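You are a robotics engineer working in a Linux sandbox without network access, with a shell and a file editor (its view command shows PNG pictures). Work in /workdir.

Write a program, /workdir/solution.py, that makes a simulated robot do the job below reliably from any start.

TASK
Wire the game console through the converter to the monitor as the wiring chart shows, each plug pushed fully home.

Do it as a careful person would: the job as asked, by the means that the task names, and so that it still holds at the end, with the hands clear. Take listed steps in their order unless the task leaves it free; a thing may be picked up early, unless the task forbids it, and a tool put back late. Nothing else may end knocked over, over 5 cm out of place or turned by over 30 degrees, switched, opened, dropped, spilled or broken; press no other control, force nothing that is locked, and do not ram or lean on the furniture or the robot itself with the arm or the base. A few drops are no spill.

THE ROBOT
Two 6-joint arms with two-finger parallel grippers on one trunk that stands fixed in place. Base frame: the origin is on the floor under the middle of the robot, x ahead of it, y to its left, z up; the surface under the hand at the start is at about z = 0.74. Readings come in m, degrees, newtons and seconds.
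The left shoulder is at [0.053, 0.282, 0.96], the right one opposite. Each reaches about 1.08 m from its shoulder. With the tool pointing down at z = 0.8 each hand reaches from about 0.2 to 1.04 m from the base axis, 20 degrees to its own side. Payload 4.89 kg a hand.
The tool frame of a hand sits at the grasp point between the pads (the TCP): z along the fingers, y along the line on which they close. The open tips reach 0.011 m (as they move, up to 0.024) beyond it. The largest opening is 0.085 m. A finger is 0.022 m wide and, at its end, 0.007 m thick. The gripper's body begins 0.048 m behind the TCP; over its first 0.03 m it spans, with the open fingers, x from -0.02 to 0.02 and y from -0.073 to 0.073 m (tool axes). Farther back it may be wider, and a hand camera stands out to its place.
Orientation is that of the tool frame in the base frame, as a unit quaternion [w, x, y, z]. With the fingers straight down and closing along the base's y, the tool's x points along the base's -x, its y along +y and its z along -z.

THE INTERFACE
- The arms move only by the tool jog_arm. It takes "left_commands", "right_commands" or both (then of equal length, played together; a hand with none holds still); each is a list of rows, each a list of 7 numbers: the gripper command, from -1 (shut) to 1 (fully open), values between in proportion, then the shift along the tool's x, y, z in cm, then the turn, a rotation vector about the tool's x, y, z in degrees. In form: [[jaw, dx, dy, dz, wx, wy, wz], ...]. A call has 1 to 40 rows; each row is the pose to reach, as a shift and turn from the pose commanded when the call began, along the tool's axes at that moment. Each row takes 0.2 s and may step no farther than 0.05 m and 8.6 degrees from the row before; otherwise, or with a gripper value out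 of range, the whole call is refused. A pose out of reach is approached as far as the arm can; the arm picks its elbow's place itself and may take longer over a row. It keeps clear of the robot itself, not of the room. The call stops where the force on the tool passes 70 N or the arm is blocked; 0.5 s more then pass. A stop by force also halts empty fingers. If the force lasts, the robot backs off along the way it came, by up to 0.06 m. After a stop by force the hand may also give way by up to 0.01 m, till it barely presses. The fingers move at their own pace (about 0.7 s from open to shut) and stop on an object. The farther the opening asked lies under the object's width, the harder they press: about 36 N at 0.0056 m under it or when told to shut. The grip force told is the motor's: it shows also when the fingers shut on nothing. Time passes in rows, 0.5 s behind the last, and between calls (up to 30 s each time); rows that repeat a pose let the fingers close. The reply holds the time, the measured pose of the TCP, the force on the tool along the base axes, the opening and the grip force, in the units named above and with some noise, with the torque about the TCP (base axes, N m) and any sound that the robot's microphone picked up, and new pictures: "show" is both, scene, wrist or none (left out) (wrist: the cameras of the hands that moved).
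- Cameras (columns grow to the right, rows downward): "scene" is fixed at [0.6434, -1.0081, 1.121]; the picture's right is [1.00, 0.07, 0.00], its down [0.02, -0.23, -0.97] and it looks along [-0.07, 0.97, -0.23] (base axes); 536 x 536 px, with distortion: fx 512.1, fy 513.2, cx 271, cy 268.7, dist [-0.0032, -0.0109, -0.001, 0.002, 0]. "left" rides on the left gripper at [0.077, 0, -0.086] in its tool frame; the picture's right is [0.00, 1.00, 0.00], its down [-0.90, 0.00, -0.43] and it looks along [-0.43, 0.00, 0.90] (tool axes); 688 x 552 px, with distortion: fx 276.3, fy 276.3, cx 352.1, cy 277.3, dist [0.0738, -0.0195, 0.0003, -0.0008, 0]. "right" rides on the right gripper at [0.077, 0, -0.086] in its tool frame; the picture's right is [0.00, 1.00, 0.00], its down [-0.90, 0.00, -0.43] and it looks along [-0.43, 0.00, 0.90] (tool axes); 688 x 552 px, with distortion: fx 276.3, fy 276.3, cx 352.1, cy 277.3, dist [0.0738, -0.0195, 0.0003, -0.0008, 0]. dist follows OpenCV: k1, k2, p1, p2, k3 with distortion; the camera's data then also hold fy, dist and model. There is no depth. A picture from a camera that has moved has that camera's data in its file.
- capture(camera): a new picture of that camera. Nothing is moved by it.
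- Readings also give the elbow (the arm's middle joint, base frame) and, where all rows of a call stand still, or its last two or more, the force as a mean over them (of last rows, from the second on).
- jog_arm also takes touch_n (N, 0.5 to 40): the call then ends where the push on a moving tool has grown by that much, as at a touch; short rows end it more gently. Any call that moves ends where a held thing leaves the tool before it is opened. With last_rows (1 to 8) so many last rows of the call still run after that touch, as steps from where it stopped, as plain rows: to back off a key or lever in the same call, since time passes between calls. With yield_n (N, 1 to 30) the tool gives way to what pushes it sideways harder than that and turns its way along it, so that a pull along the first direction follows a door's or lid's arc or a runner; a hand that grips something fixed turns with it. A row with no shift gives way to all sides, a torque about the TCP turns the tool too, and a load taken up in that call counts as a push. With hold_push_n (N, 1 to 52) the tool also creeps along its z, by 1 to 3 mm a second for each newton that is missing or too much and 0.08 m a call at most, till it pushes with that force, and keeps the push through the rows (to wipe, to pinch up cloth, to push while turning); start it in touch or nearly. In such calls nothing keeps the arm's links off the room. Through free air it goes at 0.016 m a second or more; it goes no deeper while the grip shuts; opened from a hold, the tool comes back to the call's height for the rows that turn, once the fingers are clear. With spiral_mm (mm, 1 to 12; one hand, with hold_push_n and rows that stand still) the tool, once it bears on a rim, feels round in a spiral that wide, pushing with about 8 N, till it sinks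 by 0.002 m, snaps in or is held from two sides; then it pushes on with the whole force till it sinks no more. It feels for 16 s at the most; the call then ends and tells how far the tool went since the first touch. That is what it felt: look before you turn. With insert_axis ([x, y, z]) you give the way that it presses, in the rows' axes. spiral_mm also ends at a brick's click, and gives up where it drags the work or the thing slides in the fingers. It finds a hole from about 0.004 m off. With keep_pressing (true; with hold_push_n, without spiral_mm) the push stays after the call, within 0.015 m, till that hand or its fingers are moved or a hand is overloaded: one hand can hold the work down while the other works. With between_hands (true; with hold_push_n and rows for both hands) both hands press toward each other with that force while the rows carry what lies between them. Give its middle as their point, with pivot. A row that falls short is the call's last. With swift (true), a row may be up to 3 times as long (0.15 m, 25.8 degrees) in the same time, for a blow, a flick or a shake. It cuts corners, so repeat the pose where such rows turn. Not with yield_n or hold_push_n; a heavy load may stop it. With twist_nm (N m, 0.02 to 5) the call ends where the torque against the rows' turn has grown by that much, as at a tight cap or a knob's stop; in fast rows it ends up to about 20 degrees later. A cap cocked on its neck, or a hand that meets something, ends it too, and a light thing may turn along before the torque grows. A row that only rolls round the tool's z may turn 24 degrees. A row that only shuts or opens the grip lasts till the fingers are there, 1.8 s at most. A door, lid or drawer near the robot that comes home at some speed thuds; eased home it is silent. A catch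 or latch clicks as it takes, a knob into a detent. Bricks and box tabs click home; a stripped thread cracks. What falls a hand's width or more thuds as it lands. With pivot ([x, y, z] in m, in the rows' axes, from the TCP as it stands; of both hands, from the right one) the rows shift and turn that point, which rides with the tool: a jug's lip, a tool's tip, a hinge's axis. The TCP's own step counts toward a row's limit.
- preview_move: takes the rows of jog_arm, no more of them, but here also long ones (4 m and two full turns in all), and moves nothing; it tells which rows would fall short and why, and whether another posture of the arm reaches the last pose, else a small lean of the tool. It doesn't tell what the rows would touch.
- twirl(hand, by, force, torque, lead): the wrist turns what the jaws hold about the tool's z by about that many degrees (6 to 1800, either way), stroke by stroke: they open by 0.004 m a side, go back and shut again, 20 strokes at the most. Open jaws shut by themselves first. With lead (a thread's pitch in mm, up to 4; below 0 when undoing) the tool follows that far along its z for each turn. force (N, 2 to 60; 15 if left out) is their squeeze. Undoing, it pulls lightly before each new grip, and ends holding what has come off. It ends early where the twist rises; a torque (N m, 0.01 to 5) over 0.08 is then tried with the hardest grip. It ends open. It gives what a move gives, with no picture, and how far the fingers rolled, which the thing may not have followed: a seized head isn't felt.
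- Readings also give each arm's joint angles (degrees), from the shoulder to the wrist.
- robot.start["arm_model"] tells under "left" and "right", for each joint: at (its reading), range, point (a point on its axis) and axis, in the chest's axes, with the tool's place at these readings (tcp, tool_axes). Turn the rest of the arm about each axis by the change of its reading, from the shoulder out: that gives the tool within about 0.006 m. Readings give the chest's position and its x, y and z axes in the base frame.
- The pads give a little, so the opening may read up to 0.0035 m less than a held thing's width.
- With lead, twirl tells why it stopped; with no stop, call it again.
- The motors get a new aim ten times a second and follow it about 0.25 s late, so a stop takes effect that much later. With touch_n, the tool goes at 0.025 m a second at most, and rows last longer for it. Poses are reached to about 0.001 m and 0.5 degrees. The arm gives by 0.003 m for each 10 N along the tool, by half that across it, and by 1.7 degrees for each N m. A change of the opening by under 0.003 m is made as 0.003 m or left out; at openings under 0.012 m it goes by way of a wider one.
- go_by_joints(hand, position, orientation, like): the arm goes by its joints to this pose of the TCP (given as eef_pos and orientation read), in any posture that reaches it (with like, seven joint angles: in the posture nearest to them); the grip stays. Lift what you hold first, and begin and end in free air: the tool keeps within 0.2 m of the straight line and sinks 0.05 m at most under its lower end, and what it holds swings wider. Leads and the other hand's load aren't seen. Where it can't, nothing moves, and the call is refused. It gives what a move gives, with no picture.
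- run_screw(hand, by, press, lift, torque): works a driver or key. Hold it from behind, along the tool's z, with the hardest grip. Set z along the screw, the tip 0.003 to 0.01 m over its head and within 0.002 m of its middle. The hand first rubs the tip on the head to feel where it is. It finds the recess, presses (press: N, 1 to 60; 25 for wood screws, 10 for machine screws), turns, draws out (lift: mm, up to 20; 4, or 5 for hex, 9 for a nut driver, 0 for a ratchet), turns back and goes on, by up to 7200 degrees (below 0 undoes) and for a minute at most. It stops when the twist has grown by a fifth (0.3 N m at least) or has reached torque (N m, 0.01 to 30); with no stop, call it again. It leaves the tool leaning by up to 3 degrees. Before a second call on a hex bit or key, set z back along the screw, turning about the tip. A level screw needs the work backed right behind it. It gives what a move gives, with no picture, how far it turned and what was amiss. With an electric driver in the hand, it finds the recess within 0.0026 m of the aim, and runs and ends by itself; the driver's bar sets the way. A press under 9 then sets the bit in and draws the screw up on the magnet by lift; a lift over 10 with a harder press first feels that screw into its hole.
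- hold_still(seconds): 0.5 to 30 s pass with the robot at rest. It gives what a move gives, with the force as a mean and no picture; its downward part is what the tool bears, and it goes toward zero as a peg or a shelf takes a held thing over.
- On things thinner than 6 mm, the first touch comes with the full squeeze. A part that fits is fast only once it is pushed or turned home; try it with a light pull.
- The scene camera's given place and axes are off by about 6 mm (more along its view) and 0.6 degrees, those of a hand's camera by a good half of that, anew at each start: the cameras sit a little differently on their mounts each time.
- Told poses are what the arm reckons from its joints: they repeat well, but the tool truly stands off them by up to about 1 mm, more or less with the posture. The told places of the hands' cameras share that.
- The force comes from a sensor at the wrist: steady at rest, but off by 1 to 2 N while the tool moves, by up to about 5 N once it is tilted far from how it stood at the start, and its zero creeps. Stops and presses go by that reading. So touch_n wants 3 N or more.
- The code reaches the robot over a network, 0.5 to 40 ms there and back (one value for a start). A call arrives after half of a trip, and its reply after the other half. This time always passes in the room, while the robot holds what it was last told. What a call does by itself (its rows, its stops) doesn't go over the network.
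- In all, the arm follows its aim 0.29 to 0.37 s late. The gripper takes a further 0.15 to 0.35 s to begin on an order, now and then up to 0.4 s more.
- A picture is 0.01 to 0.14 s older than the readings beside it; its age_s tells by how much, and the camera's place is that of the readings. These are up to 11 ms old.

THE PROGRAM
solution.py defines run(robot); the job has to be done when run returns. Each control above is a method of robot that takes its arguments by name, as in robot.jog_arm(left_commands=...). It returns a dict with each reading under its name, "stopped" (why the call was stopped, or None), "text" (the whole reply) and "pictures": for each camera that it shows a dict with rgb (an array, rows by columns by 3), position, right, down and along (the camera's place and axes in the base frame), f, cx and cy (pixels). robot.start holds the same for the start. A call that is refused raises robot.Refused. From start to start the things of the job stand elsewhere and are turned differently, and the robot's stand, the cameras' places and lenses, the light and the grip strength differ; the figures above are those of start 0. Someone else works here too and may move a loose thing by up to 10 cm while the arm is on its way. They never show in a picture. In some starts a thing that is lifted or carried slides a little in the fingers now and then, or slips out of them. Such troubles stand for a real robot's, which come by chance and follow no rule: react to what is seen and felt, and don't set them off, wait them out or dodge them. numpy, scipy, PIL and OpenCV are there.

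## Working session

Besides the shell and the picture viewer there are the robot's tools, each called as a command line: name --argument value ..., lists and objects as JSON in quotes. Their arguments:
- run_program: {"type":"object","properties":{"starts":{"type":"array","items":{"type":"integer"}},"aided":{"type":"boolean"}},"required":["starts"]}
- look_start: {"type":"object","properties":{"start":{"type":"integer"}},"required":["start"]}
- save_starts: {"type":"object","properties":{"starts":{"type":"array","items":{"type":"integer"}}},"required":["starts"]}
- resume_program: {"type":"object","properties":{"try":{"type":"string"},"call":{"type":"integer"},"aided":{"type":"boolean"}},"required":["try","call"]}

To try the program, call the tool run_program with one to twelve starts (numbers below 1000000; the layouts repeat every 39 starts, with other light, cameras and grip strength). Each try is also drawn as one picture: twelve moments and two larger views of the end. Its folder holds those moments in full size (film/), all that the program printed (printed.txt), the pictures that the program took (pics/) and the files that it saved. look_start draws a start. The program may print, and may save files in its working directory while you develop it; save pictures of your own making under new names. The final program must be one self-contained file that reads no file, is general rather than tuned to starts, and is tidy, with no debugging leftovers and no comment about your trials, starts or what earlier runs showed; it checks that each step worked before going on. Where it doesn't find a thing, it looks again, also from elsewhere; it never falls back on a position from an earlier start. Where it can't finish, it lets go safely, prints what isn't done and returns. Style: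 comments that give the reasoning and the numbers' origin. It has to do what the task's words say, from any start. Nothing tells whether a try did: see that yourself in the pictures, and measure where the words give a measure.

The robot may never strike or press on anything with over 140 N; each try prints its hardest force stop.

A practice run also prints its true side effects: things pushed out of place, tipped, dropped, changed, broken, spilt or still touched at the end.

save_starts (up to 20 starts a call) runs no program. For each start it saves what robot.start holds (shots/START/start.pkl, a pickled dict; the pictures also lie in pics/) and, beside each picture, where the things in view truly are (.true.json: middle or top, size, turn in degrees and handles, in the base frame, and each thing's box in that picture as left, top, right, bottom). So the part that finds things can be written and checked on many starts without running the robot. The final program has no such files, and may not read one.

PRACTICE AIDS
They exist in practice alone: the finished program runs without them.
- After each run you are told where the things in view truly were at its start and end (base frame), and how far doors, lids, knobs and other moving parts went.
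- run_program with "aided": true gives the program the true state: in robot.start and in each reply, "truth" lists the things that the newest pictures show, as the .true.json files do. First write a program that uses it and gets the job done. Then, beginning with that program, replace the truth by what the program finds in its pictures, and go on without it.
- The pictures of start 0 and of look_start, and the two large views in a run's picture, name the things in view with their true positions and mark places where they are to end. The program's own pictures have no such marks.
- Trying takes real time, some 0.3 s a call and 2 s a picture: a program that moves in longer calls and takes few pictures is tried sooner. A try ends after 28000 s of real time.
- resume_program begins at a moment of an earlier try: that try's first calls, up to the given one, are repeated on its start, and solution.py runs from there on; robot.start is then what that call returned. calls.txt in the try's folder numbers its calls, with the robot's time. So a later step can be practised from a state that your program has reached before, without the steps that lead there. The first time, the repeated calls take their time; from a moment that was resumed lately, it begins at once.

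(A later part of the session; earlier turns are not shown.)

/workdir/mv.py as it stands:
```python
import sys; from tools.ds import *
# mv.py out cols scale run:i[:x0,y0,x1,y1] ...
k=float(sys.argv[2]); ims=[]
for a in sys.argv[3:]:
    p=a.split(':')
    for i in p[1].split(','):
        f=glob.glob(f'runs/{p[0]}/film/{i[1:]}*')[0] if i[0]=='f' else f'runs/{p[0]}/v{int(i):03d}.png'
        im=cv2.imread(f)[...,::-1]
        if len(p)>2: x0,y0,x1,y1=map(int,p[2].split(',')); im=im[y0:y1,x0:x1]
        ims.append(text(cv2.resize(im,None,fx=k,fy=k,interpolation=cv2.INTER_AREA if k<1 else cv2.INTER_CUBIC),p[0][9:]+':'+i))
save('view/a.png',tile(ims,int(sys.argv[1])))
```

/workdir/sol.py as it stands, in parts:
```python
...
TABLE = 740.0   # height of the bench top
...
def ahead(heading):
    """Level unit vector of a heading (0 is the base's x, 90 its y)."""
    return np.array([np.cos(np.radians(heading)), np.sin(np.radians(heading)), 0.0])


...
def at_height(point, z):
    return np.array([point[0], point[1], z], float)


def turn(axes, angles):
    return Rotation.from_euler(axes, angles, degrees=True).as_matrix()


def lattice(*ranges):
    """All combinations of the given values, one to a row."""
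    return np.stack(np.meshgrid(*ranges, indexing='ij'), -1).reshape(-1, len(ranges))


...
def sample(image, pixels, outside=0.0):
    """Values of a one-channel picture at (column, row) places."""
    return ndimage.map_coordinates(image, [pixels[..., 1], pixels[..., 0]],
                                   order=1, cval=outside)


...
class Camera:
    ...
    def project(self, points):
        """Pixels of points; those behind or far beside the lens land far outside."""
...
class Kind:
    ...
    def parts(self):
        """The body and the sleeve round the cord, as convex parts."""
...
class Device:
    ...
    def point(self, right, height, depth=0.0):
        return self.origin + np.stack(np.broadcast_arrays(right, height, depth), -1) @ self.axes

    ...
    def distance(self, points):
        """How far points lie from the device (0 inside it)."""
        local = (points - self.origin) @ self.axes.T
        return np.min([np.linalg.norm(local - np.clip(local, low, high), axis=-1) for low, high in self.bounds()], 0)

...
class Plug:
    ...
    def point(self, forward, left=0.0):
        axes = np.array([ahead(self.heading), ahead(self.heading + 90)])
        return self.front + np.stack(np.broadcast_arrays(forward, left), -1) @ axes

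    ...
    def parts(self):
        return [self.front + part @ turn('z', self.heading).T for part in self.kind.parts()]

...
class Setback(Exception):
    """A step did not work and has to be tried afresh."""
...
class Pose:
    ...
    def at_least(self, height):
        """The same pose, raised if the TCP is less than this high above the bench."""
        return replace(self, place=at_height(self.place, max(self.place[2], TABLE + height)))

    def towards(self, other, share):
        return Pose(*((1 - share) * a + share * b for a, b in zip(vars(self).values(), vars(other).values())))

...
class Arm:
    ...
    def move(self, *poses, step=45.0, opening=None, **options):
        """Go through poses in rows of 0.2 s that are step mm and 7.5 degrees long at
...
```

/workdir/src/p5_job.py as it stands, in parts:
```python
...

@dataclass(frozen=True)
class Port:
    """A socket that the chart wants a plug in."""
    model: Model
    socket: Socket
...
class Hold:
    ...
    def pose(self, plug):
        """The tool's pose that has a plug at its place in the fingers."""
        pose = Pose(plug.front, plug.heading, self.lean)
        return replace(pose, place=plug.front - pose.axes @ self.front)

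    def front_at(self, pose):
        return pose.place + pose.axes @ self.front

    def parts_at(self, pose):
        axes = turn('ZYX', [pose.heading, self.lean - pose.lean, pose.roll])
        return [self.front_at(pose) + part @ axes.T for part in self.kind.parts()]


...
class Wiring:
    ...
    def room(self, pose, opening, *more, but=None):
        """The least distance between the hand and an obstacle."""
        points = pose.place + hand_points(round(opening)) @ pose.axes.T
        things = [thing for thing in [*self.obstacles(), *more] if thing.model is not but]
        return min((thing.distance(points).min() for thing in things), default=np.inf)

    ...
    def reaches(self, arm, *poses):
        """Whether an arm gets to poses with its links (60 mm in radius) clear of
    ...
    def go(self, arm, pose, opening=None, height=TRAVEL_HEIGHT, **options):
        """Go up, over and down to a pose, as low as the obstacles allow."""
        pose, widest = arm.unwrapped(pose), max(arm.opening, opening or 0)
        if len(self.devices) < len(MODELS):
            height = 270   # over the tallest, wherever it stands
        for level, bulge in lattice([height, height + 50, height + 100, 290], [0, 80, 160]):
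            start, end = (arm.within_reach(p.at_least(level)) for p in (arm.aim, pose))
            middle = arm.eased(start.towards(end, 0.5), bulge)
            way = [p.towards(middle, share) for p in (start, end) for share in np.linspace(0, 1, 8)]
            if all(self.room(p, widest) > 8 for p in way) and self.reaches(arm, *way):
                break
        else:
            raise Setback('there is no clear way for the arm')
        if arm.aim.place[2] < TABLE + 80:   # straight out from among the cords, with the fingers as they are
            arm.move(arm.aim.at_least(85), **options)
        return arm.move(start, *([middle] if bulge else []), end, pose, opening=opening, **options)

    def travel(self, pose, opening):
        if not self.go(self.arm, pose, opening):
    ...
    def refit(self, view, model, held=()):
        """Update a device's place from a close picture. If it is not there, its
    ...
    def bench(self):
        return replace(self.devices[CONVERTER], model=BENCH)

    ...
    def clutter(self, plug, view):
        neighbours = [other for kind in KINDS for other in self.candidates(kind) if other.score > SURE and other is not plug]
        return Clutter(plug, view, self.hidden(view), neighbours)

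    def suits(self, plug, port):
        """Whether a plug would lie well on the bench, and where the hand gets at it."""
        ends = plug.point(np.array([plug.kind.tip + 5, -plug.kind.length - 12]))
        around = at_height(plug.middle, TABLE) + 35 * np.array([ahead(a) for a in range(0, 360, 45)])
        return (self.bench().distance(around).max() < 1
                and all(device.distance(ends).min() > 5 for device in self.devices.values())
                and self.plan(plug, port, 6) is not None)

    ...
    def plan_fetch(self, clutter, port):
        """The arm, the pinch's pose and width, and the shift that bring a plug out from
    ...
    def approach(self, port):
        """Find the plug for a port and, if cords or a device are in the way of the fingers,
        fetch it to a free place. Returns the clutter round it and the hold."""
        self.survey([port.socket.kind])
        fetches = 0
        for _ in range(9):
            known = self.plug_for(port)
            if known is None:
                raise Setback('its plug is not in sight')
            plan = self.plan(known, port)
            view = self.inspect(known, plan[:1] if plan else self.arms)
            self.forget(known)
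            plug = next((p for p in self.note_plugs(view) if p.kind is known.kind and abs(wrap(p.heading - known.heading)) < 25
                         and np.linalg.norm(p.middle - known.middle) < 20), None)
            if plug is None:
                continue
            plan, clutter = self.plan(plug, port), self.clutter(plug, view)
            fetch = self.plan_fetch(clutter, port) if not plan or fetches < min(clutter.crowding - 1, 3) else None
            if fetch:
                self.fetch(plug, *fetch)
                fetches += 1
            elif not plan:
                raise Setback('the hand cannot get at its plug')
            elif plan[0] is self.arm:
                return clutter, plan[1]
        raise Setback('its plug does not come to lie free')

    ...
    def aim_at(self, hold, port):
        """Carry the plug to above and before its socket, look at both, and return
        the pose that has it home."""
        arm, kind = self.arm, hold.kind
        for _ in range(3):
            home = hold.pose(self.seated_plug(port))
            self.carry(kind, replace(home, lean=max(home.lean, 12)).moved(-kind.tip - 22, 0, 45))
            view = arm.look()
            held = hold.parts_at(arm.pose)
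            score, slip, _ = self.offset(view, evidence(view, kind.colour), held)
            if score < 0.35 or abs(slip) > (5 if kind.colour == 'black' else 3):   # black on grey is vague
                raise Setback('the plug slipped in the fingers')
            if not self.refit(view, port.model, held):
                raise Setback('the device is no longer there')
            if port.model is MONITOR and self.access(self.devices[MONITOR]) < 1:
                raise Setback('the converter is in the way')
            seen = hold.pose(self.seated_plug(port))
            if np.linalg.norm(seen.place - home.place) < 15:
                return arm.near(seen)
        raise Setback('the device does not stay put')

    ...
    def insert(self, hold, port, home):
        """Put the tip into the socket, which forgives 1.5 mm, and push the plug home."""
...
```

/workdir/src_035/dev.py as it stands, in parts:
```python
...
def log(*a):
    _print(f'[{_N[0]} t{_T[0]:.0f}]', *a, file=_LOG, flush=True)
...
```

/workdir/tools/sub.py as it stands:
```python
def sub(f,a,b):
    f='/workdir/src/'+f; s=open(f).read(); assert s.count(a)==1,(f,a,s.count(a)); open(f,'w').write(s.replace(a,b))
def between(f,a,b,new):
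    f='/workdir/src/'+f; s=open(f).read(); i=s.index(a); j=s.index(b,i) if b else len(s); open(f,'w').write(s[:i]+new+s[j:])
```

```bash
cd /workdir; cp -r src src_038; cat tools/sub.py; python - <<'EOF'
import sys; sys.path.insert(0,'tools')
from sub import *
sub('p5_job.py','''            way = [p.towards(middle, share) for p in (start, end) for share in np.linspace(0, 1, 8)]
            if all(self.room(p, widest) > 8 for p in way) and self.reaches(arm, *way):
                break
        else:
            raise Setback('there is no clear way for the arm')
        if arm.aim.place[2] < TABLE + 80:   # straight out from among the cords, with the fingers as they are
            arm.move(arm.aim.at_least(85), **options)
        return''','''            way = [p.towards(middle, share) for p in (start, end) for share in np.linspace(0, 1, 8)]
            # The arm may stand right at a limit, so its first steps are not held to the usual play.
            if all(self.room(p, widest) > 8 for p in way) and self.reaches(arm, *way[2:]):
                break
        else:
            raise Setback('there is no clear way for the arm')
        # First straight out from among the cords, with the fingers as they are.
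        if arm.aim.place[2] < TABLE + 80 and not arm.move(arm.aim.at_least(85), **options) and options:
            return False
        return''')
sub('p5_job.py','''    def suits(self, plug, port):
        """Whether a plug would lie well on the bench, and where the hand gets at it."""
        ends = plug.point(np.array([plug.kind.tip + 5, -plug.kind.length - 12]))
        around = at_height(plug.middle, TABLE) + 35 * np.array([ahead(a) for a in range(0, 360, 45)])
        return (self.bench().distance(around).max() < 1
''','''    def hangs(self, plug, within):
        """Whether a plug's cord goes over the bench's edge within some distance."""
        return self.bench().distance(at_height(plug.point(-within), TABLE)) > 1

    def suits(self, plug, port):
        """Whether a plug would lie well on the bench, and where the hand gets at it."""
        ends = plug.point(np.array([plug.kind.tip + 5, -plug.kind.length - 12]))
        around = at_height(plug.middle, TABLE) + 35 * np.array([ahead(a) for a in range(0, 360, 45)])
        return (self.bench().distance(around).max() < 1 and not self.hangs(plug, 140)
''')
sub('p5_job.py','''        """Find the plug for a port and, if cords or a device are in the way of the fingers,
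        fetch it to a free place. Returns the clutter round it and the hold."""''','''        """Find the plug for a port and, if cords or a device are in the way of the fingers,
        fetch it to a free place. A lead that mostly hangs over the edge, with only the friction
        of its plugs to hold it, is drawn in too. Returns the clutter round the plug and the hold."""''')
sub('p5_job.py','''            fetch = self.plan_fetch(clutter, port) if not plan or fetches < min(clutter.crowding - 1, 3) else None
''','''            worth = 2 if self.hangs(plug, 100) else min(clutter.crowding - 1, 3)   # how many fetches at most
            fetch = self.plan_fetch(clutter, port) if not plan or fetches < worth else None
''')
between('p5_job.py','''            held = hold.parts_at(arm.pose)
''','''                raise Setback('the device is no longer there')''','''            if abs(hold.slip(view, arm.pose)) > 4:   # the picture tells it to 3 mm, which the socket forgives
                raise Setback('the plug slipped in the fingers')
            if not self.refit(view, port.model, hold.parts_at(arm.pose)):
''')
between('p5_job.py','''    def parts_at(self, pose):''','''

@dataclass(frozen=True)
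class Pinch''','''    def points_at(self, pose, points):
        """Where points in the plug's own frame are."""
        return self.front_at(pose) + points @ turn('ZYX', [pose.heading, self.lean - pose.lean, pose.roll]).T

    def parts_at(self, pose):
        return [self.points_at(pose, part) for part in self.kind.parts()]

    def slip(self, view, pose):
        """How much further ahead than it should the body's front edge lies in a picture.
        The end of a dark tip is an edge too, so the nearer of two counts for more."""
        kind, steps = self.kind, np.arange(-12, 12.1, 0.25)
        body = -np.log(view.rgb.mean(2) + 12) if kind.colour == 'black' else view.colours[kind.colour]
        lines = self.points_at(pose, lattice(steps, [-1.5, 0, 1.5], [kind.height / 2]))
        profile = sample(body, view.project(lines)).reshape(len(steps), -1).mean(1)
        fall = -4 * ndimage.gaussian_filter1d(profile, 3, order=1)   # for each mm; an edge gives 0.2 or more
        return steps[np.argmax(fall * (1 - abs(steps) / 16))] if fall.max() > 0.15 else np.inf
''')
EOF
grep -n "def aim_at" -A22 src/p5_job.py; grep -n "def points_at" -B4 -A24 src/p5_job.py; ./lg 038_start155 20 200 150
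```

```text
def sub(f,a,b):
    f='/workdir/src/'+f; s=open(f).read(); assert s.count(a)==1,(f,a,s.count(a)); open(f,'w').write(s.replace(a,b))
def between(f,a,b,new):
    f='/workdir/src/'+f; s=open(f).read(); i=s.index(a); j=s.index(b,i) if b else len(s); open(f,'w').write(s[:i]+new+s[j:])
710:    def aim_at(self, hold, port):
711-        """Carry the plug to above and before its socket, look at both, and return
712-        the pose that has it home."""
713-        arm, kind = self.arm, hold.kind
714-        for _ in range(3):
715-            home = hold.pose(self.seated_plug(port))
716-            self.carry(kind, replace(home, lean=max(home.lean, 12)).moved(-kind.tip - 22, 0, 45))
717-            view = arm.look()
718-            if abs(hold.slip(view, arm.pose)) > 4:   # the picture tells it to 3 mm, which the socket forgives
719-                raise Setback('the plug slipped in the fingers')
720-            if not self.refit(view, port.model, hold.parts_at(arm.pose)):
721-                raise Setback('the device is no longer there')
722-            if port.model is MONITOR and self.access(self.devices[MONITOR]) < 1:
723-                raise Setback('the converter is in the way')
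724-            seen = hold.pose(self.seated_plug(port))
725-            if np.linalg.norm(seen.place - home.place) < 15:
726-                return arm.near(seen)
727-        raise Setback('the device does not stay put')
728-
729-    def miss(self, hold, port):
730-        """How far the held plug stands ahead of, to the left of and above its home."""
731-        home = self.seated_plug(port)
732-        return (hold.front_at(self.arm.pose) - home.front) @ turn('z', home.heading)
63-
64-    def front_at(self, pose):
65-        return pose.place + pose.axes @ self.front
66-
67:    def points_at(self, pose, points):
68-        """Where points in the plug's own frame are."""
69-        return self.front_at(pose) + points @ turn('ZYX', [pose.heading, self.lean - pose.lean, pose.roll]).T
70-
71-    def parts_at(self, pose):
72-        return [self.points_at(pose, part) for part in self.kind.parts()]
73-
74-    def slip(self, view, pose):
75-        """How much further ahead than it should the body's front edge lies in a picture.
76-        The end of a dark tip is an edge too, so the nearer of two counts for more."""
77-        kind, steps = self.kind, np.arange(-12, 12.1, 0.25)
78-        body = -np.log(view.rgb.mean(2) + 12) if kind.colour == 'black' else view.colours[kind.colour]
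79-        lines = self.points_at(pose, lattice(steps, [-1.5, 0, 1.5], [kind.height / 2]))
80-        profile = sample(body, view.project(lines)).reshape(len(steps), -1).mean(1)
81-        fall = -4 * ndimage.gaussian_filter1d(profile, 3, order=1)   # for each mm; an edge gives 0.2 or more
82-        return steps[np.argmax(fall * (1 - abs(steps) / 16))] if fall.max() > 0.15 else np.inf
83-
84-
85-@dataclass(frozen=True)
86-class Pinch:
87-    """A spot where the fingers can take hold of a lead just to move it."""
88-    place: np.ndarray
89-    heading: float
90-    width: float
91-    gap: float       # under the fingertips; thin parts want them right on the bench
[20] r 4 P[917,-125,854.7] h42.4 l10.7 F [-0,-0,-0.4] w 21.6 
[20] next_port -> console SOUND OUT
[21] r 15 P[595,-103,833.0] h-53.0 l-0.1 F [-0,-0,0.3] w 21.6 
[22] VIEW 4 inspect
[22] note_plugs -> (<flat power [563,16.4] h126 s0.96> <round power [532,-3.0] h127 s0.96> <sound [585,-85.8] h-22 s0.83> <screen [629,82.3] h110 s0.6
[23] r 8 P[604,-93,832.9] h-22.0 l-0.1 F [0,0,-0.1] w 21.6 
[24] VIEW 5 inspect
[24] note_plugs -> (<screen [584,71.7] h116 s0.97> <flat power [564,16.8] h125 s0.96> <screen [626,89.2] h111 s0.96> <round power [532,-2.8] h127 s0.9
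[24] clutter <sound [585,-85.8] h-23 s0.83> 52
[24] plan_fetch -> (right P[545,-68,764.0] h-23.0 l0.0 6.50 [-12,-15,0.0])
[25] r 6 P[544,-68,779.5] h-22.8 l-0.1 F [-0,-0,0.4] w 16.3 
[26] r 5 T7 P[544,-68,764.3] h-22.8 l-0.1 F [-0,-0,0.8] w 16.3 
[27] r 1 P[544,-68,764.3] h-22.8 l-0.1 F [-0,-0,0.5] w 6.4 
[28] r 4 T7 P[532,-84,774.2] h-22.8 l-0.1 F [0,0,0.1] w 6.4 
[29] r 4 T6 P[532,-84,764.2] h-22.8 l-0.1 F [0,0,0.3] w 6.4 TOUCH
[30] r 1 P[532,-84,764.2] h-22.8 l-0.1 F [-0,-0,0.4] w 16.8 
[31] r 4 P[530,-83,824.4] h-22.8 l-0.1 F [-0,0,-0.5] w 16.8 
[32] r 5 P[591,-109,832.8] h-22.8 l-0.1 F [-0,-0,0.3] w 20.7 
[33] VIEW 6 inspect
[33] note_plugs -> (<flat power [563,16.7] h126 s0.96> <screen [585,71.8] h115 s0.95> <round power [532,-3.0] h128 s0.94> <sound [575,-91.9] h-7 s0.92
[33] clutter <sound [575,-91.9] h-7 s0.92> 0
[33] approach -> (<sound [575,-91.9] h-7 s0.92> H(sound l0 [-15,0,22.1]))
[34] r 7 P[560,-89,783.5] h-7.0 l0.1 F [-0,0,0.6] w 20.7 
[35] r 5 T7 P[559,-90,767.9] h-7.0 l0.1 F [-0,0,0.1] w 20.7 
[36] r 1 P[559,-90,767.9] h-7.0 l0.1 F [-0,0,-0.1] w 11.5 
[37] r 10 T25 P[560,-89,764.2] h-6.9 l0.5 F [0,0,0.9] w 11.5 TOUCH
[37] pick -> H(sound l0 [-15,-0,18.7])
[38] r 3 T7 P[560,-89,824.6] h-6.9 l-0.1 F [-0,0,-0.5] w 11.5 
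[39] r 11 T7 P[514,232,837.7] h41.9 l11.8 F [-1,-0,0.1] w 11.5 
[40] VIEW 7 aim_at
[40] offset -> (0.47 -0.45 -0.06)
[40] refit <console [556,260.0] h42.0 s0.96 v1.00> -> True <console [556,260.2] h41.8 s0.98 v0.73>
[40] aim_at -> P[539,256,793.0] h41.8 l0.0
[41] r 4 P[525,242,792.8] h41.8 l0.1 F [-0,0,0.3] w 11.5 
[42] r 8 P[532,249,792.7] h41.8 l-0.0 F [-3,1,1.4] w 11.5 
[43] r 13 T25 P[540,257,792.4] h41.8 l-0.3 F [-24,0,4.2] w 11.5 {'heard': 'snap'} 
[43] push -> True
[44] r 2 P[540,257,792.0] h41.8 l0.7 F [-4,1,0.1] w 11.5 
[45] r 1 P[541,257,793.0] h41.8 l0.7 F [-0,0,-0.3] w 21.2 
[46] r 4 P[539,255,853.1] h41.8 l0.7 F [-0,-0,-0.2] w 21.2 
[46] next_port -> monitor INPUT B
[47] r 12 P[618,107,831.6] h110.9 l0.1 F [0,0,0.5] w 31.3 
[48] VIEW 8 inspect
[48] note_plugs -> (<flat power [563,16.1] h126 s0.95> <screen [625,89.3] h112 s0.95> <screen [584,71.8] h115 s0.93> <video [474,58.5] h-64 s0.90> <ro
[48] clutter <screen [625,89.3] h112 s0.95> 0
[48] approach -> (<screen [625,89.3] h112 s0.95> H(screen l0 [-15,0,22.0]))
[49] r 5 P[631,75,782.9] h111.6 l0.2 F [-0,0,0.3] w 31.3 
[50] r 5 T7 P[631,75,767.9] h112.2 l-0.0 F [0,0,0.2] w 31.3 
[51] r 1 P[631,75,767.8] h112.2 l-0.0 F [-0,-0,0.1] w 20.7 
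[52] r 10 T25 P[631,75,767.7] h112.2 l-0.0 F [0,0,1.6] w 20.7 TOUCH
[52] pick -> H(screen l0 [-14,-0,22.2])
[53] r 3 T7 P[631,75,824.8] h112.2 l-0.0 F [0,-0,-0.6] w 20.7 
[54] r 12 T7 P[859,-103,840.8] h42.2 l11.8 F [-1,0,-0.1] w 21.6 
[55] VIEW 9 aim_at
[55] offset -> (0.58 1.62 -0.97)
[55] refit <monitor [874,-50.7] h42.4 s0.98 v0.60> -> True <monitor [876,-50.8] h42.9 s0.98 v0.59>
[55] aim_at -> P[884,-81,796.5] h42.9 l0.0
[56] r 4 P[873,-91,796.1] h42.7 l-0.1 F [-0,-0,0.4] w 21.6 
[57] r 9 P[878,-87,796.3] h42.8 l-0.8 F [-14,0,1.9] w 21.6 
[58] r 2 P[878,-87,794.6] h42.6 l-0.4 F [-4,-1,-1.4] w 21.6 
[59] r 5 {'hold_push_n': 12,'spiral_mm': 4,'insert_axis': [-1,-0,0.0]} P[880,-83,791.1] h42.8 l-0.4 F [-8,-2,2.0] w 20.7 {'the right tool went since t
[59] feel_round -> P[884,-81,796.5] h42.9 l0.0
[60] r 11 T25 P[887,-78,792.5] h42.7 l0.1 F [-20,-1,-2.1] w 21.2 
[60] push -> False
[61] r 2 P[886,-77,796.3] h42.7 l1.1 F [-4,-0,-0.4] w 21.2 
[62] r 2 P[886,-77,796.4] h42.7 l1.3 F [-1,-0,0.4] w 21.2 
[63] r 2 P[893,-73,796.2] h42.7 l0.3 F [-20,-1,1.9] w 21.2 
[63] jab -> False
[64] r 2 P[892,-73,796.5] h42.7 l1.1 F [-4,-1,0.9] w 21.2 
[65] r 2 P[891,-72,794.9] h42.8 l1.2 F [-3,-1,2.8] w 21.2 
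[66] r 2 P[899,-67,794.5] h43.1 l0.4 F [-19,-0,5.2] w 21.2 
[66] jab -> False
[67] r 2 P[897,-66,794.5] h42.7 l1.3 F [-2,-0,2.6] w 21.2 
[68] r 9 P[878,-84,795.0] h42.8 l1.6 F [1,0,3.0] w 21.2 
[69] r 2 T10 P[877,-85,823.9] h42.7 l1.4 F [-0,-0,-0.4] w 21.2 
[70] r 13 T10 P[791,-28,837.4] h112.0 l0.4 F [0,0,-0.1] w 21.2 
[71] VIEW 10 lay_down
[71] clutter <screen [786,-15.0] h112 s1.00> 0
[72] r 5 T10 P[775,-40,794.0] h112.0 l-0.1 F [0,0,3.5] w 21.2 
[73] r 8 T6 P[776,-39,791.9] h112.0 l0.1 F [1,0,2.9] w 21.2 TOUCH
[74] r 1 P[775,-40,789.9] h112.0 l0.1 F [0,0,0.1] w 30.8 
[75] r 4 P[777,-43,850.0] h112.0 l0.1 F [-0,0,-0.2] w 30.8 
[75] lay_down -> None
[75] PRINT monitor INPUT B: the plug did not go home
[75] next_port -> console VIDEO OUT
[76] r 23 P[559,58,849.9] h-51.1 l0.2 F [0,0,-0.2] w 43.9 
[77] r 4 P[538,67,831.1] h-66.0 l-0.1 F [0,0,0.2] w 43.9 
[78] VIEW 11 inspect
[78] note_plugs -> (<video [475,57.4] h-65 s0.95> <video [533,86.1] h-64 s0.90> <flat power [564,13.6] h130 s0.83> <round power [537,-6.0] h128 s0.77>
[78] clutter <video [533,86.1] h-64 s0.90> 107
[78] plan_fetch -> (right P[539,74,763.9] h-64.0 l0.0 17.50 [20,-1,0.0])
[79] r 5 P[538,73,779.5] h-63.9 l-0.1 F [0,-0,0.3] w 28.1 
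[80] r 5 T7 P[539,74,763.9] h-63.9 l-0.1 F [0,-0,0.8] w 28.1 
[81] r 1 P[539,74,764.4] h-63.9 l-0.0 F [0,0,1.6] w 16.8 
[82] r 4 T7 P[558,72,773.4] h-63.9 l-0.0 F [-0,-0,-0.7] w 16.8 
[83] r 4 T6 P[558,72,764.3] h-63.9 l-0.0 F [0,-0,1.1] w 16.8 
[84] r 1 P[558,72,764.3] h-63.9 l-0.0 F [-0,-0,0.3] w 27.6 
[85] r 4 P[557,75,823.6] h-63.9 l-0.0 F [0,-0,-0.3] w 27.6 
[86] r 4 P[561,66,831.3] h-63.9 l-0.0 F [0,-0,0.1] w 44.4 
[87] VIEW 12 inspect
[87] note_plugs -> (<video [475,57.5] h-65 s0.97> <video [552,84.9] h-64 s0.96> <flat power [564,14.5] h129 s0.83> <screen [591,69.4] h119 s0.66>)
[87] clutter <video [552,84.9] h-64 s0.96> 15
[87] approach -> (<video [552,84.9] h-64 s0.96> H(video l0 [-15,0,19.0]))
[88] r 5 P[546,98,782.9] h-63.9 l-0.0 F [0,-0,0.8] w 44.4 
[89] r 6 T7 P[546,98,766.5] h-63.9 l-0.0 F [0,-0,0.1] w 44.4 
[90] r 1 P[546,98,766.6] h-64.3 l-0.0 F [0,-0,0.4] w 34.0 
[90] pick -> H(video l0 [-15,0,19.1])
[91] r 3 T7 P[545,98,825.2] h-64.3 l-0.0 F [0,-0,-0.5] w 34.0 
[92] r 18 T7 P[561,189,838.4] h41.3 l11.8 F [-1,-0,-0.3] w 34.0 
[93] VIEW 13 aim_at
[93] offset -> (0.68 -0.04 -0.03)
[93] refit <console [556,260.2] h41.8 s0.98 v0.73> -> True <console [556,260.6] h41.9 s0.96 v0.44>
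[93] aim_at -> P[582,208,793.4] h41.9 l0.0
[94] r 4 P[573,200,793.3] h41.8 l-0.1 F [-0,-0,-0.1] w 34.0 
[95] r 9 P[579,205,792.6] h41.8 l-0.6 F [-10,-0,-0.1] w 34.0 
[96] r 8 T25 P[582,209,792.8] h41.9 l-0.6 F [-27,-2,3.4] w 34.0 {'heard': 'snap'} 
[96] push -> True
[97] r 2 P[582,208,792.4] h41.9 l0.8 F [-2,-0,-3.2] w 34.0 
[98] r 1 P[582,208,793.1] h41.9 l1.3 F [-0,0,0.2] w 43.9 
[99] r 4 P[580,206,853.0] h41.9 l1.3 F [-0,-0,-0.4] w 43.9 
[99] next_port -> converter SCREEN OUT
[100] r 7 P[591,-12,1010.4] h45.0 l10.0 F [-0,-0,-0.3] w 85.1 
[101] VIEW 14 look_from
[101] note_plugs -> (<flat power [562,17.7] h129 s0.94> <screen [590,70.5] h119 s0.93> <video [475,59.1] h-64 s0.92> <round power [535,-3.2] h129 s0.9
[102] r 12 P[581,88,832.8] h118.8 l-0.1 F [-0,0,0.1] w 30.8 
[103] VIEW 15 inspect
[103] note_plugs -> (<flat power [561,17.0] h130 s0.94> <video [474,58.6] h-65 s0.90> <round power [535,-3.0] h128 s0.84> <screen [591,70.8] h118 s0.8
[103] clutter <screen [591,70.8] h118 s0.83> 0
[103] approach -> (<screen [591,70.8] h118 s0.83> H(screen l0 [-15,0,22.0]))
[104] r 5 P[598,57,783.8] h118.2 l-0.1 F [-0,-0,0.1] w 30.8 
[105] r 6 T7 P[598,57,767.6] h118.2 l-0.1 F [-0,0,-0.1] w 30.8 
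[106] r 1 P[598,57,767.7] h118.2 l-0.1 F [0,0,0.1] w 20.7 
[107] r 10 T25 P[598,58,767.5] h118.2 l-0.1 F [-0,0,0.8] w 20.7 TOUCH
[107] pick -> H(screen l0 [-14,0,22.0])
[108] r 3 T7 P[598,57,824.3] h118.2 l-0.1 F [-0,0,-0.6] w 20.7 
[109] r 12 T7 P[704,23,840.7] h44.8 l12.0 F [-1,-0,-0.6] w 21.2 
[110] VIEW 16 aim_at
[110] offset -> (0.59 -0.08 -0.09)
[110] refit <converter [697,94.4] h45.1 s0.95 v1.00> -> True <converter [696,95.1] h45.2 s0.96 v0.56>
[110] aim_at -> P[724,46,796.3] h45.2 l0.0
[111] r 4 P[714,36,796.2] h44.9 l0.0 F [-0,0,-0.1] w 21.2 
[112] r 8 P[720,42,795.9] h45.3 l-0.5 F [-7,-0,2.1] w 21.2 
[113] r 9 T25 P[725,47,795.9] h45.0 l-0.3 F [-23,-0,4.1] w 20.7 {'heard': 'snap'} 
[113] push -> True
[114] r 2 P[724,46,795.6] h45.1 l0.7 F [-6,0,0.8] w 20.7 
[115] r 1 P[724,46,795.7] h45.1 l0.6 F [-0,0,-0.2] w 30.8 
[116] r 4 P[723,45,855.6] h45.1 l0.7 F [-0,0,-0.6] w 30.8 
[116] next_port -> converter VIDEO IN
[117] r 17 P[482,40,831.7] h-65.0 l0.1 F [-0,-0,0.4] w 43.9 
[118] VIEW 17 inspect
[118] note_plugs -> (<video [476,57.8] h-64 s0.97> <screen [305,40.5] h-63 s0.59> <round power [538,-7.2] h129 s0.55>)
[118] clutter <video [476,57.8] h-64 s0.97> 14
[118] plan_fetch -> (right P[469,71,766.5] h-64.0 l0.0 34.00 [-1,-20,0.0])
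[119] r 5 P[468,71,783.1] h-63.9 l-0.3 F [0,-0,0.2] w 43.9 
[120] r 6 T7 P[469,71,766.3] h-63.9 l-0.3 F [0,-0,0.4] w 43.9 
[121] r 1 P[469,71,766.4] h-63.9 l-0.3 F [0,-0,0.1] w 34.0 
[122] r 4 T7 P[468,51,776.7] h-63.9 l-0.3 F [-0,-0,-0.4] w 34.0 
[123] r 4 T6 P[468,51,766.6] h-63.9 l-0.3 F [-0,-0,-0.2] w 34.0 
[124] r 1 P[468,51,766.5] h-63.9 l-0.3 F [-0,-0,0.1] w 43.9 
[125] r 4 P[466,54,826.7] h-63.9 l-0.3 F [0,0,-0.7] w 43.9 
[126] r 4 P[483,20,831.8] h-64.0 l0.3 F [-0,-0,0.0] w 43.9 
[127] VIEW 18 inspect
[127] note_plugs -> (<video [474,38.6] h-64 s0.97> <round power [560,23.0] h132 s0.55>)
[127] clutter <video [474,38.6] h-64 s0.97> 20
[127] approach -> (<video [474,38.6] h-64 s0.97> H(video l0 [-15,0,19.0]))
[128] r 5 P[467,51,782.6] h-64.0 l-0.0 F [-0,-0,0.4] w 43.9 
[129] r 5 T7 P[467,52,766.1] h-64.0 l-0.0 F [-0,-0,0.3] w 43.9 
[130] r 1 P[467,52,766.2] h-64.0 l-0.0 F [-0,-0,0.6] w 34.5 
[130] pick -> H(video l0 [-15,0,18.7])
[131] r 3 T7 P[468,51,824.8] h-64.0 l-0.0 F [-0,-0,-0.6] w 34.0 
[132] r 18 T7 P[631,99,837.6] h45.0 l12.0 F [-0,0,-0.2] w 34.0 
[133] VIEW 19 aim_at
[133] offset -> (0.67 -0.31 -0.10)
[133] refit <converter [696,95.1] h45.2 s0.96 v0.56> -> True <converter [697,94.6] h44.8 s0.93 v0.37>
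[133] aim_at -> P[651,119,793.0] h44.8 l0.0
[134] r 4 P[642,110,792.9] h44.8 l-0.0 F [-0,-0,0.1] w 34.0 
[135] r 9 P[647,116,792.9] h44.8 l-0.4 F [-8,-0,1.3] w 34.0 
[136] r 8 T25 P[651,120,792.8] h44.9 l-0.1 F [-27,-0,4.9] w 34.0 {'heard': 'snap'} 
[136] push -> True
[137] r 2 P[651,119,792.5] h44.9 l0.9 F [-2,-0,-0.8] w 34.0 
[138] r 1 P[651,120,793.2] h44.9 l0.9 F [-0,-0,0.3] w 43.9 
[139] r 4 P[649,118,852.6] h44.9 l0.9 F [-0,-0,-1.0] w 43.9 
[139] next_port -> monitor INPUT B
[140] r 12 P[795,-6,832.5] h113.9 l0.2 F [0,-0,0.0] w 30.8 
[141] VIEW 20 inspect
[141] note_plugs -> (<flat power [553,21.8] h135 s0.94> <round power [533,-2.6] h128 s0.93> <screen [778,24.8] h126 s0.78> <sound [535,-0.4] h102 s0.6
[141] clutter <screen [778,24.8] h126 s0.78> 0
[141] plan_fetch -> (right P[799,-14,767.2] h306.0 l0.0 6.50 [-34,-42,0.0])
[142] r 27 P[799,-14,783.5] h-54.0 l-0.0 F [0,-1,0.1] w 16.8 
[143] r 6 T7 P[799,-14,770.1] h-54.0 l0.1 F [-0,-2,5.5] w 16.8 
[144] r 1 P[799,-14,768.6] h-54.0 l0.0 F [0,-2,3.8] w 0.0 
[145] r 1 P[799,-14,769.3] h-54.0 l0.1 F [0,-1,3.9] w 17.3 
[146] r 4 P[797,-12,827.4] h-54.0 l0.0 F [0,-2,-0.3] w 16.8 
[147] r 25 P[769,36,856.9] h111.8 l0.0 F [-0,0,0.0] w 30.8 
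[148] r 3 P[766,41,857.7] h126.1 l0.1 F [-0,0,0.1] w 30.8 
[149] VIEW 21 inspect
[149] note_plugs -> (<flat power [554,22.3] h135 s0.94> <round power [533,-2.5] h129 s0.92> <screen [773,27.7] h124 s0.72>)
[149] clutter <screen [773,27.7] h124 s0.72> 0
[149] plan_fetch -> (right P[792,-12,767.2] h304.0 l0.0 6.50 [-45,-30,0.0])
[150] r 24 P[790,-8,851.1] h-41.3 l-0.1 F [-0,-0,-0.5] w 16.8 
[151] r 5 P[793,-12,783.1] h-56.4 l0.2 F [-0,-0,0.1] w 16.8 
[152] r 5 T7 P[793,-13,769.9] h-56.4 l0.2 F [-0,-2,5.1] w 16.8 
[153] r 1 P[793,-13,767.8] h-56.0 l-0.0 F [1,-1,1.6] w 0.0 
[154] r 1 P[793,-12,769.1] h-56.0 l-0.0 F [-0,-1,3.9] w 17.3 
[155] r 4 P[791,-10,827.3] h-56.0 l0.0 F [-0,-1,-0.3] w 16.8 
[156] r 25 P[764,40,856.8] h109.5 l0.2 F [-0,0,-0.2] w 30.8 
[157] r 3 P[761,44,857.4] h123.8 l-0.3 F [-0,-0,-0.1] w 30.8 
[158] VIEW 22 inspect
[158] note_plugs -> (<flat power [554,22.0] h135 s0.94> <round power [534,-2.6] h128 s0.92> <screen [772,35.8] h110 s0.57>)
[158] clutter <screen [772,35.8] h110 s0.57> 0
[158] plan_fetch -> (right P[782,-8,767.2] h290.0 l0.0 6.50 [-45,-31,0.0])
[159] r 23 P[779,-0,851.3] h-40.0 l0.1 F [0,-0,0.3] w 16.8 
[160] r 7 P[781,-8,783.5] h-70.0 l-0.2 F [-0,-1,0.1] w 16.8 
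[161] r 6 T7 P[782,-8,770.1] h-70.0 l0.0 F [-0,-2,4.8] w 16.8 
[162] r 1 P[782,-8,767.4] h-70.0 l0.0 F [0,-2,1.6] w 0.0 
[163] r 1 P[782,-8,769.3] h-70.1 l0.1 F [0,-0,3.0] w 17.3 
[164] r 4 P[781,-5,827.2] h-70.0 l0.0 F [0,-1,-0.4] w 16.8 
[165] r 14 P[314,22,832.8] h-62.9 l0.2 F [0,0,0.7] w 30.8 
[166] VIEW 23 inspect
[166] note_plugs -> (<flat power [558,20.1] h135 s0.76>)
[167] r 25 P[763,7,849.2] h102.9 l0.0 F [0,0,-0.2] w 30.8 
[168] r 3 P[783,7,832.4] h110.1 l-0.1 F [0,0,0.0] w 30.8 
[169] VIEW 24 inspect
[169] note_plugs -> (<flat power [554,22.3] h135 s0.95> <round power [534,-2.4] h128 s0.84> <screen [789,39.9] h97 s0.53>)
[169] clutter <screen [789,39.9] h97 s0.53> 3
[169] plan_fetch -> (right P[788,-5,767.2] h277.0 l0.0 6.50 [-21,-50,0.0])
[170] r 24 P[787,-2,850.2] h-53.4 l-0.3 F [-0,-1,-0.6] w 16.8 
[171] r 7 P[788,-5,782.5] h-83.2 l0.1 F [0,-0,0.2] w 16.8 
[172] r 5 T7 P[788,-5,769.7] h-83.2 l0.2 F [1,-2,5.6] w 16.8 
[173] r 1 P[788,-5,768.5] h-83.2 l0.2 F [1,-1,3.3] w 0.0 
[174] r 1 P[789,-5,768.8] h-83.2 l0.3 F [0,-1,4.2] w 17.3 
[175] r 4 P[788,-2,826.8] h-83.2 l0.3 F [0,-0,-0.6] w 16.8 
[176] r 25 P[787,54,857.1] h82.6 l0.2 F [0,-0,-0.2] w 30.8 
[177] r 3 P[787,59,857.3] h96.9 l-0.2 F [0,0,0.2] w 30.8 
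[178] VIEW 25 inspect
[178] note_plugs -> (<round power [561,26.1] h124 s0.64> <screen [789,40.8] h101 s0.59>)
[178] clutter <screen [789,40.8] h101 s0.59> 0
[178] plan_fetch -> (right P[792,-9,769.1] h101.0 l30.0 6.50 [-62,-30,0.0])
[179] r 8 P[792,-9,785.0] h101.2 l30.2 F [-1,1,-0.4] w 16.8 
[180] r 5 T7 P[792,-9,769.3] h101.2 l30.2 F [-2,1,-0.5] w 16.8 
[181] r 1 P[792,-9,769.3] h101.2 l30.2 F [-2,2,-0.4] w 0.0 
[182] r 1 P[792,-9,769.3] h101.2 l30.2 F [-1,1,-0.8] w 16.8 
[183] r 4 P[793,-12,829.3] h101.2 l30.1 F [-1,1,-1.0] w 16.8 
[184] r 7 P[785,60,857.6] h101.0 l0.0 F [-0,0,0.2] w 30.8 
[185] VIEW 26 inspect
[185] note_plugs -> (<flat power [554,21.8] h135 s0.75> <screen [791,39.8] h106 s0.56>)
[185] clutter <screen [791,39.8] h106 s0.56> 0
[185] plan_fetch -> (right P[799,-10,769.1] h106.0 l30.0 6.50 [-60,-36,0.0])
[186] r 8 P[798,-10,785.0] h105.7 l29.8 F [-1,2,-0.1] w 16.8 
[187] r 5 T7 P[799,-10,769.1] h105.7 l29.8 F [-1,2,-0.3] w 16.8 
[188] r 1 P[799,-10,769.2] h106.2 l29.7 F [-1,1,0.4] w 0.0 
[189] r 1 P[799,-10,771.0] h106.2 l29.8 F [-1,1,3.0] w 16.8 
[190] r 4 P[799,-13,828.6] h106.2 l29.6 F [-1,1,-0.7] w 16.8 
[191] r 7 P[785,58,858.3] h105.9 l0.1 F [0,0,0.6] w 30.8 
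[192] VIEW 27 inspect
[192] note_plugs -> (<flat power [554,22.1] h135 s0.95> <screen [790,40.4] h104 s0.54>)
[192] clutter <screen [790,40.4] h104 s0.54> 0
[192] plan_fetch -> (right P[796,-9,769.1] h104.0 l30.0 6.50 [-61,-33,0.0])
[193] r 8 P[796,-9,784.7] h104.2 l30.0 F [-1,1,-0.6] w 16.8 
[194] r 5 T7 P[796,-9,769.0] h104.2 l30.0 F [-1,2,-0.3] w 16.8 
[195] r 1 P[796,-10,769.5] h104.2 l30.0 F [-2,1,1.1] w 0.0 
[196] r 1 P[796,-10,769.4] h104.2 l30.0 F [-1,1,-0.1] w 16.8 
[197] r 4 P[797,-12,829.0] h104.2 l30.0 F [-1,1,-1.1] w 16.8 
[198] r 7 P[785,59,857.8] h104.0 l-0.0 F [0,0,0.3] w 30.8 
[199] VIEW 28 inspect
[199] note_plugs -> (<flat power [555,22.3] h134 s0.91> <screen [789,39.7] h111 s0.56>)
[199] clutter <screen [789,39.7] h111 s0.56> 0
[199] plan_fetch -> None
[199] PRINT monitor INPUT B: the hand cannot get at its plug
[200] r 10 P[515,224,871.0] h42.1 l9.9 F [-0,0,0.1] w 85.1 
```

```bash
cd /workdir; python mv.py 3 0.75 038_start155:8,9,10,14,20,21,22,25,28; ./lg 038_start155 200 440 130 | grep -E "PRINT|next_port|pop|snap|plan_fetch|see_to"
```

```text
[214] see_to ( monitor SOUND IN 11.08) -> None
[214] next_port -> monitor INPUT B
[230] plan_fetch -> (right P[799,-3,767.2] h292.0 l0.0 6.50 [-55,-42,0.0])
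[239] plan_fetch -> (right P[802,-3,769.1] h112.0 l30.0 6.50 [-55,-42,0.0])
[261] PRINT monitor INPUT B: the plug stood on edge
[271] r 10 P[923,-144,791.3] h49.2 l20.2 F [-0,0,0.1] w 11.5 {'heard': 'pop'} 
[278] see_to ( monitor SOUND IN 3.87) -> None
[290] see_to ( console VIDEO OUT 0.42) -> None
[297] see_to ( console SOUND OUT 0.07) -> None
[303] see_to ( converter VIDEO IN 0) -> None
[309] see_to ( converter SCREEN OUT 0) -> None
[309] next_port -> monitor SOUND IN
[323] r 13 T25 P[953,-112,795.1] h49.2 l20.2 F [-15,0,0.8] w 11.5 {'heard': 'snap'} 
[326] next_port -> monitor INPUT B
[338] PRINT monitor INPUT B: the plug stood on edge
[344] next_port -> monitor 5 V OUT
[356] r 9 T25 P[830,3,796.4] h50.1 l0.1 F [-14,3,1.5] w 16.8 {'heard': 'snap'} 
[359] next_port -> converter 5 V IN
[361] plan_fetch -> (right P[571,-34,764.0] h131.0 l0.0 6.50 [18,8,0.0])
[380] r 10 T25 P[690,80,790.9] h45.0 l-0.4 F [-26,1,2.2] w 11.5 {'heard': 'snap'} 
[383] next_port -> monitor INPUT B
[397] PRINT monitor INPUT B: the plug stood on edge
[403] next_port -> monitor INPUT B
[419] r 9 T25 P[914,-71,797.3] h49.5 l10.0 F [-19,1,2.9] w 20.7 {'heard': 'snap'} 
```

View /workdir/view/a.png

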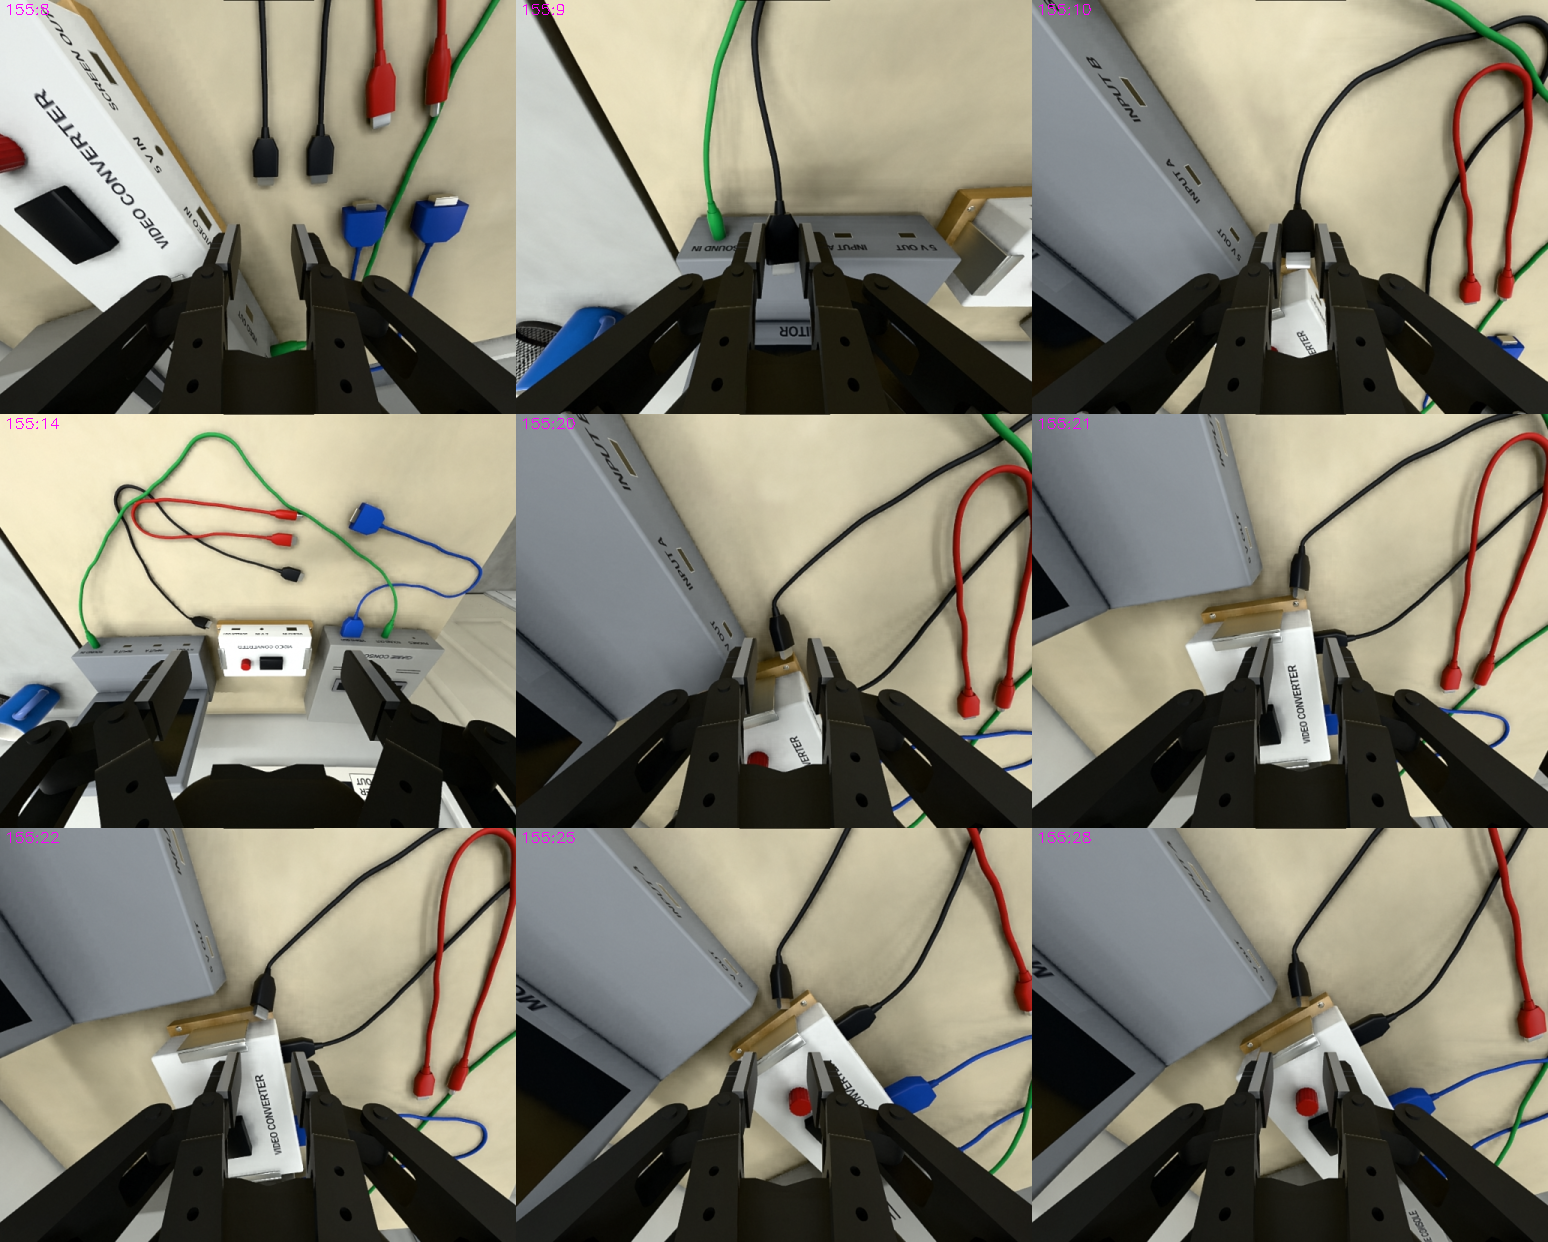

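```bash
cd /workdir; ./lg 038_start131 1 520 130 | grep -E "PRINT|next_port|pop|snap|plan_fetch|see_to|VIEW .* inspect|clutter" | cut -c1-110 | tail -90
```

```text
[16] VIEW 3 inspect
[16] clutter <sound [543,45.0] h-62 s0.91> 0
[26] r 13 T25 P[757,-274,793.6] h-10.6 l0.0 F [-17,-4,4.1] w 11.6 {'heard': 'snap'} 
[29] next_port -> console SOUND OUT
[31] VIEW 5 inspect
[33] VIEW 6 inspect
[33] clutter <sound [598,76.9] h-34 s0.88> 0
[43] r 13 T25 P[681,248,796.0] h-3.4 l9.8 F [-21,-5,3.2] w 10.8 {'heard': 'snap'} 
[46] next_port -> console VIDEO OUT
[48] VIEW 8 inspect
[48] clutter <video [618,177.5] h-84 s0.96> 3
[58] r 8 T25 P[682,184,792.6] h-3.2 l0.0 F [-19,-3,3.0] w 34.0 {'heard': 'snap'} 
[61] next_port -> converter VIDEO IN
[63] VIEW 10 inspect
[63] clutter <video [556,170.0] h-77 s0.96> 305
[63] plan_fetch -> (right P[545,219,764.0] h-77.0 l0.0 6.50 [-70,2,0.0])
[72] VIEW 11 inspect
[72] clutter <video [486,172.2] h-79 s0.97> 0
[82] r 8 T25 P[695,74,793.1] h-0.3 l0.2 F [-19,-1,2.3] w 34.0 {'heard': 'snap'} 
[85] next_port -> monitor INPUT B
[87] VIEW 13 inspect
[87] clutter <screen [754,-130.2] h97 s0.94> 0
[87] plan_fetch -> (right P[752,-142,768.6] h277.0 l15.0 21.00 [-70,-90,0.0])
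[98] VIEW 14 inspect
[100] VIEW 15 inspect
[100] clutter <screen [715,-150.5] h98 s0.97> 0
[110] r 9 T25 P[766,-219,796.0] h-9.9 l-0.2 F [-20,-2,5.2] w 20.8 {'heard': 'snap'} 
[113] next_port -> monitor 5 V OUT
[115] VIEW 17 inspect
[115] clutter <flat power [678,33.7] h84 s0.98> 2142
[115] plan_fetch -> (right P[670,-10,765.9] h264.0 l0.0 6.50 [-139,14,0.0])
[126] VIEW 18 inspect
[128] VIEW 19 inspect
[128] clutter <flat power [510,41.5] h123 s0.83> 324
[128] plan_fetch -> (right P[544,-13,763.9] h113.5 l0.0 4.00 [-33,-37,0.0])
[137] VIEW 20 inspect
[137] clutter <flat power [477,3.6] h122 s0.93> 254
[137] plan_fetch -> (right P[512,-50,763.9] h122.3 l0.0 4.00 [-13,-14,0.0])
[146] VIEW 21 inspect
[146] clutter <flat power [456,-15.7] h132 s0.90> 292
[149] PRINT monitor 5 V OUT: the fingers did not get down round the plug
[149] next_port -> converter 5 V IN
[151] VIEW 22 inspect
[151] clutter <round power [476,-2.5] h110 s0.86> 259
[151] plan_fetch -> (right P[500,-61,763.9] h123.3 l0.0 4.00 [12,15,0.0])
[160] VIEW 23 inspect
[160] clutter <round power [491,13.3] h109 s0.78> 308
[160] plan_fetch -> (right P[514,-46,763.9] h121.9 l0.0 4.00 [13,15,0.0])
[169] VIEW 24 inspect
[169] clutter <round power [508,29.3] h106 s0.80> 302
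[169] plan_fetch -> (right P[528,-31,763.9] h119.3 l0.0 4.00 [13,14,0.0])
[178] VIEW 25 inspect
[178] clutter <round power [524,45.1] h105 s0.79> 302
[181] PRINT converter 5 V IN: the fingers did not get down round the plug
[181] next_port -> monitor 5 V OUT
[183] VIEW 26 inspect
[183] clutter <flat power [503,33.9] h128 s0.85> 286
[183] plan_fetch -> (right P[542,-17,763.9] h122.6 l0.0 4.00 [-21,-28,0.0])
[192] VIEW 27 inspect
[192] clutter <flat power [481,3.6] h132 s0.83> 316
[192] plan_fetch -> (right P[523,-44,763.9] h127.2 l0.0 4.00 [-26,-23,0.0])
[201] VIEW 28 inspect
[201] clutter <flat power [451,-23.2] h136 s0.91> 278
[201] plan_fetch -> (right P[499,-67,763.9] h135.9 l0.0 4.00 [36,-34,0.0])
[210] VIEW 29 inspect
[210] clutter <flat power [482,-64.3] h145 s0.83> 344
[213] PRINT monitor 5 V OUT: the fingers did not get down round the plug
[219] next_port -> converter SCREEN OUT
[221] VIEW 33 inspect
[223] VIEW 34 inspect
[223] clutter <screen [665,-212.7] h128 s0.94> 20
[223] plan_fetch -> (right P[675,-224,767.5] h128.0 l0.0 21.00 [30,39,0.0])
[232] VIEW 35 inspect
[232] clutter <screen [700,-172.0] h105 s0.90> 0
[240] PRINT converter SCREEN OUT: the plug slipped in the fingers
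[240] next_port -> converter 5 V IN
[244] VIEW 37 inspect
[244] clutter <round power [500,-46.3] h121 s0.88> 258
[244] plan_fetch -> (right P[493,-35,764.0] h121.0 l0.0 6.30 [17,10,0.0])
[253] VIEW 38 inspect
[253] clutter <round power [517,-35.9] h120 s0.98> 3
[263] r 10 T25 P[695,18,792.6] h0.2 l-0.2 F [-19,-2,3.5] w 11.6 {'heard': 'snap'} 
[266] next_port -> converter SCREEN OUT
[268] VIEW 40 inspect
[268] clutter <screen [699,-165.7] h98 s0.96> 0
[282] r 9 T25 P[697,-29,795.2] h0.1 l0.1 F [-19,-2,5.0] w 20.8 {'heard': 'snap'} 
[285] next_port -> monitor 5 V OUT
[290] VIEW 43 inspect
[290] clutter <flat power [455,-37.6] h-174 s0.98> 0
[301] r 9 T25 P[788,-109,796.2] h-9.8 l0.3 F [-12,2,-0.7] w 16.8 {'heard': 'snap'} 
```

```bash
cd /workdir; python mv.py 3 0.75 038_start131:17,19,21,22,25,29,37,38,43
```

```text
(no output)
```

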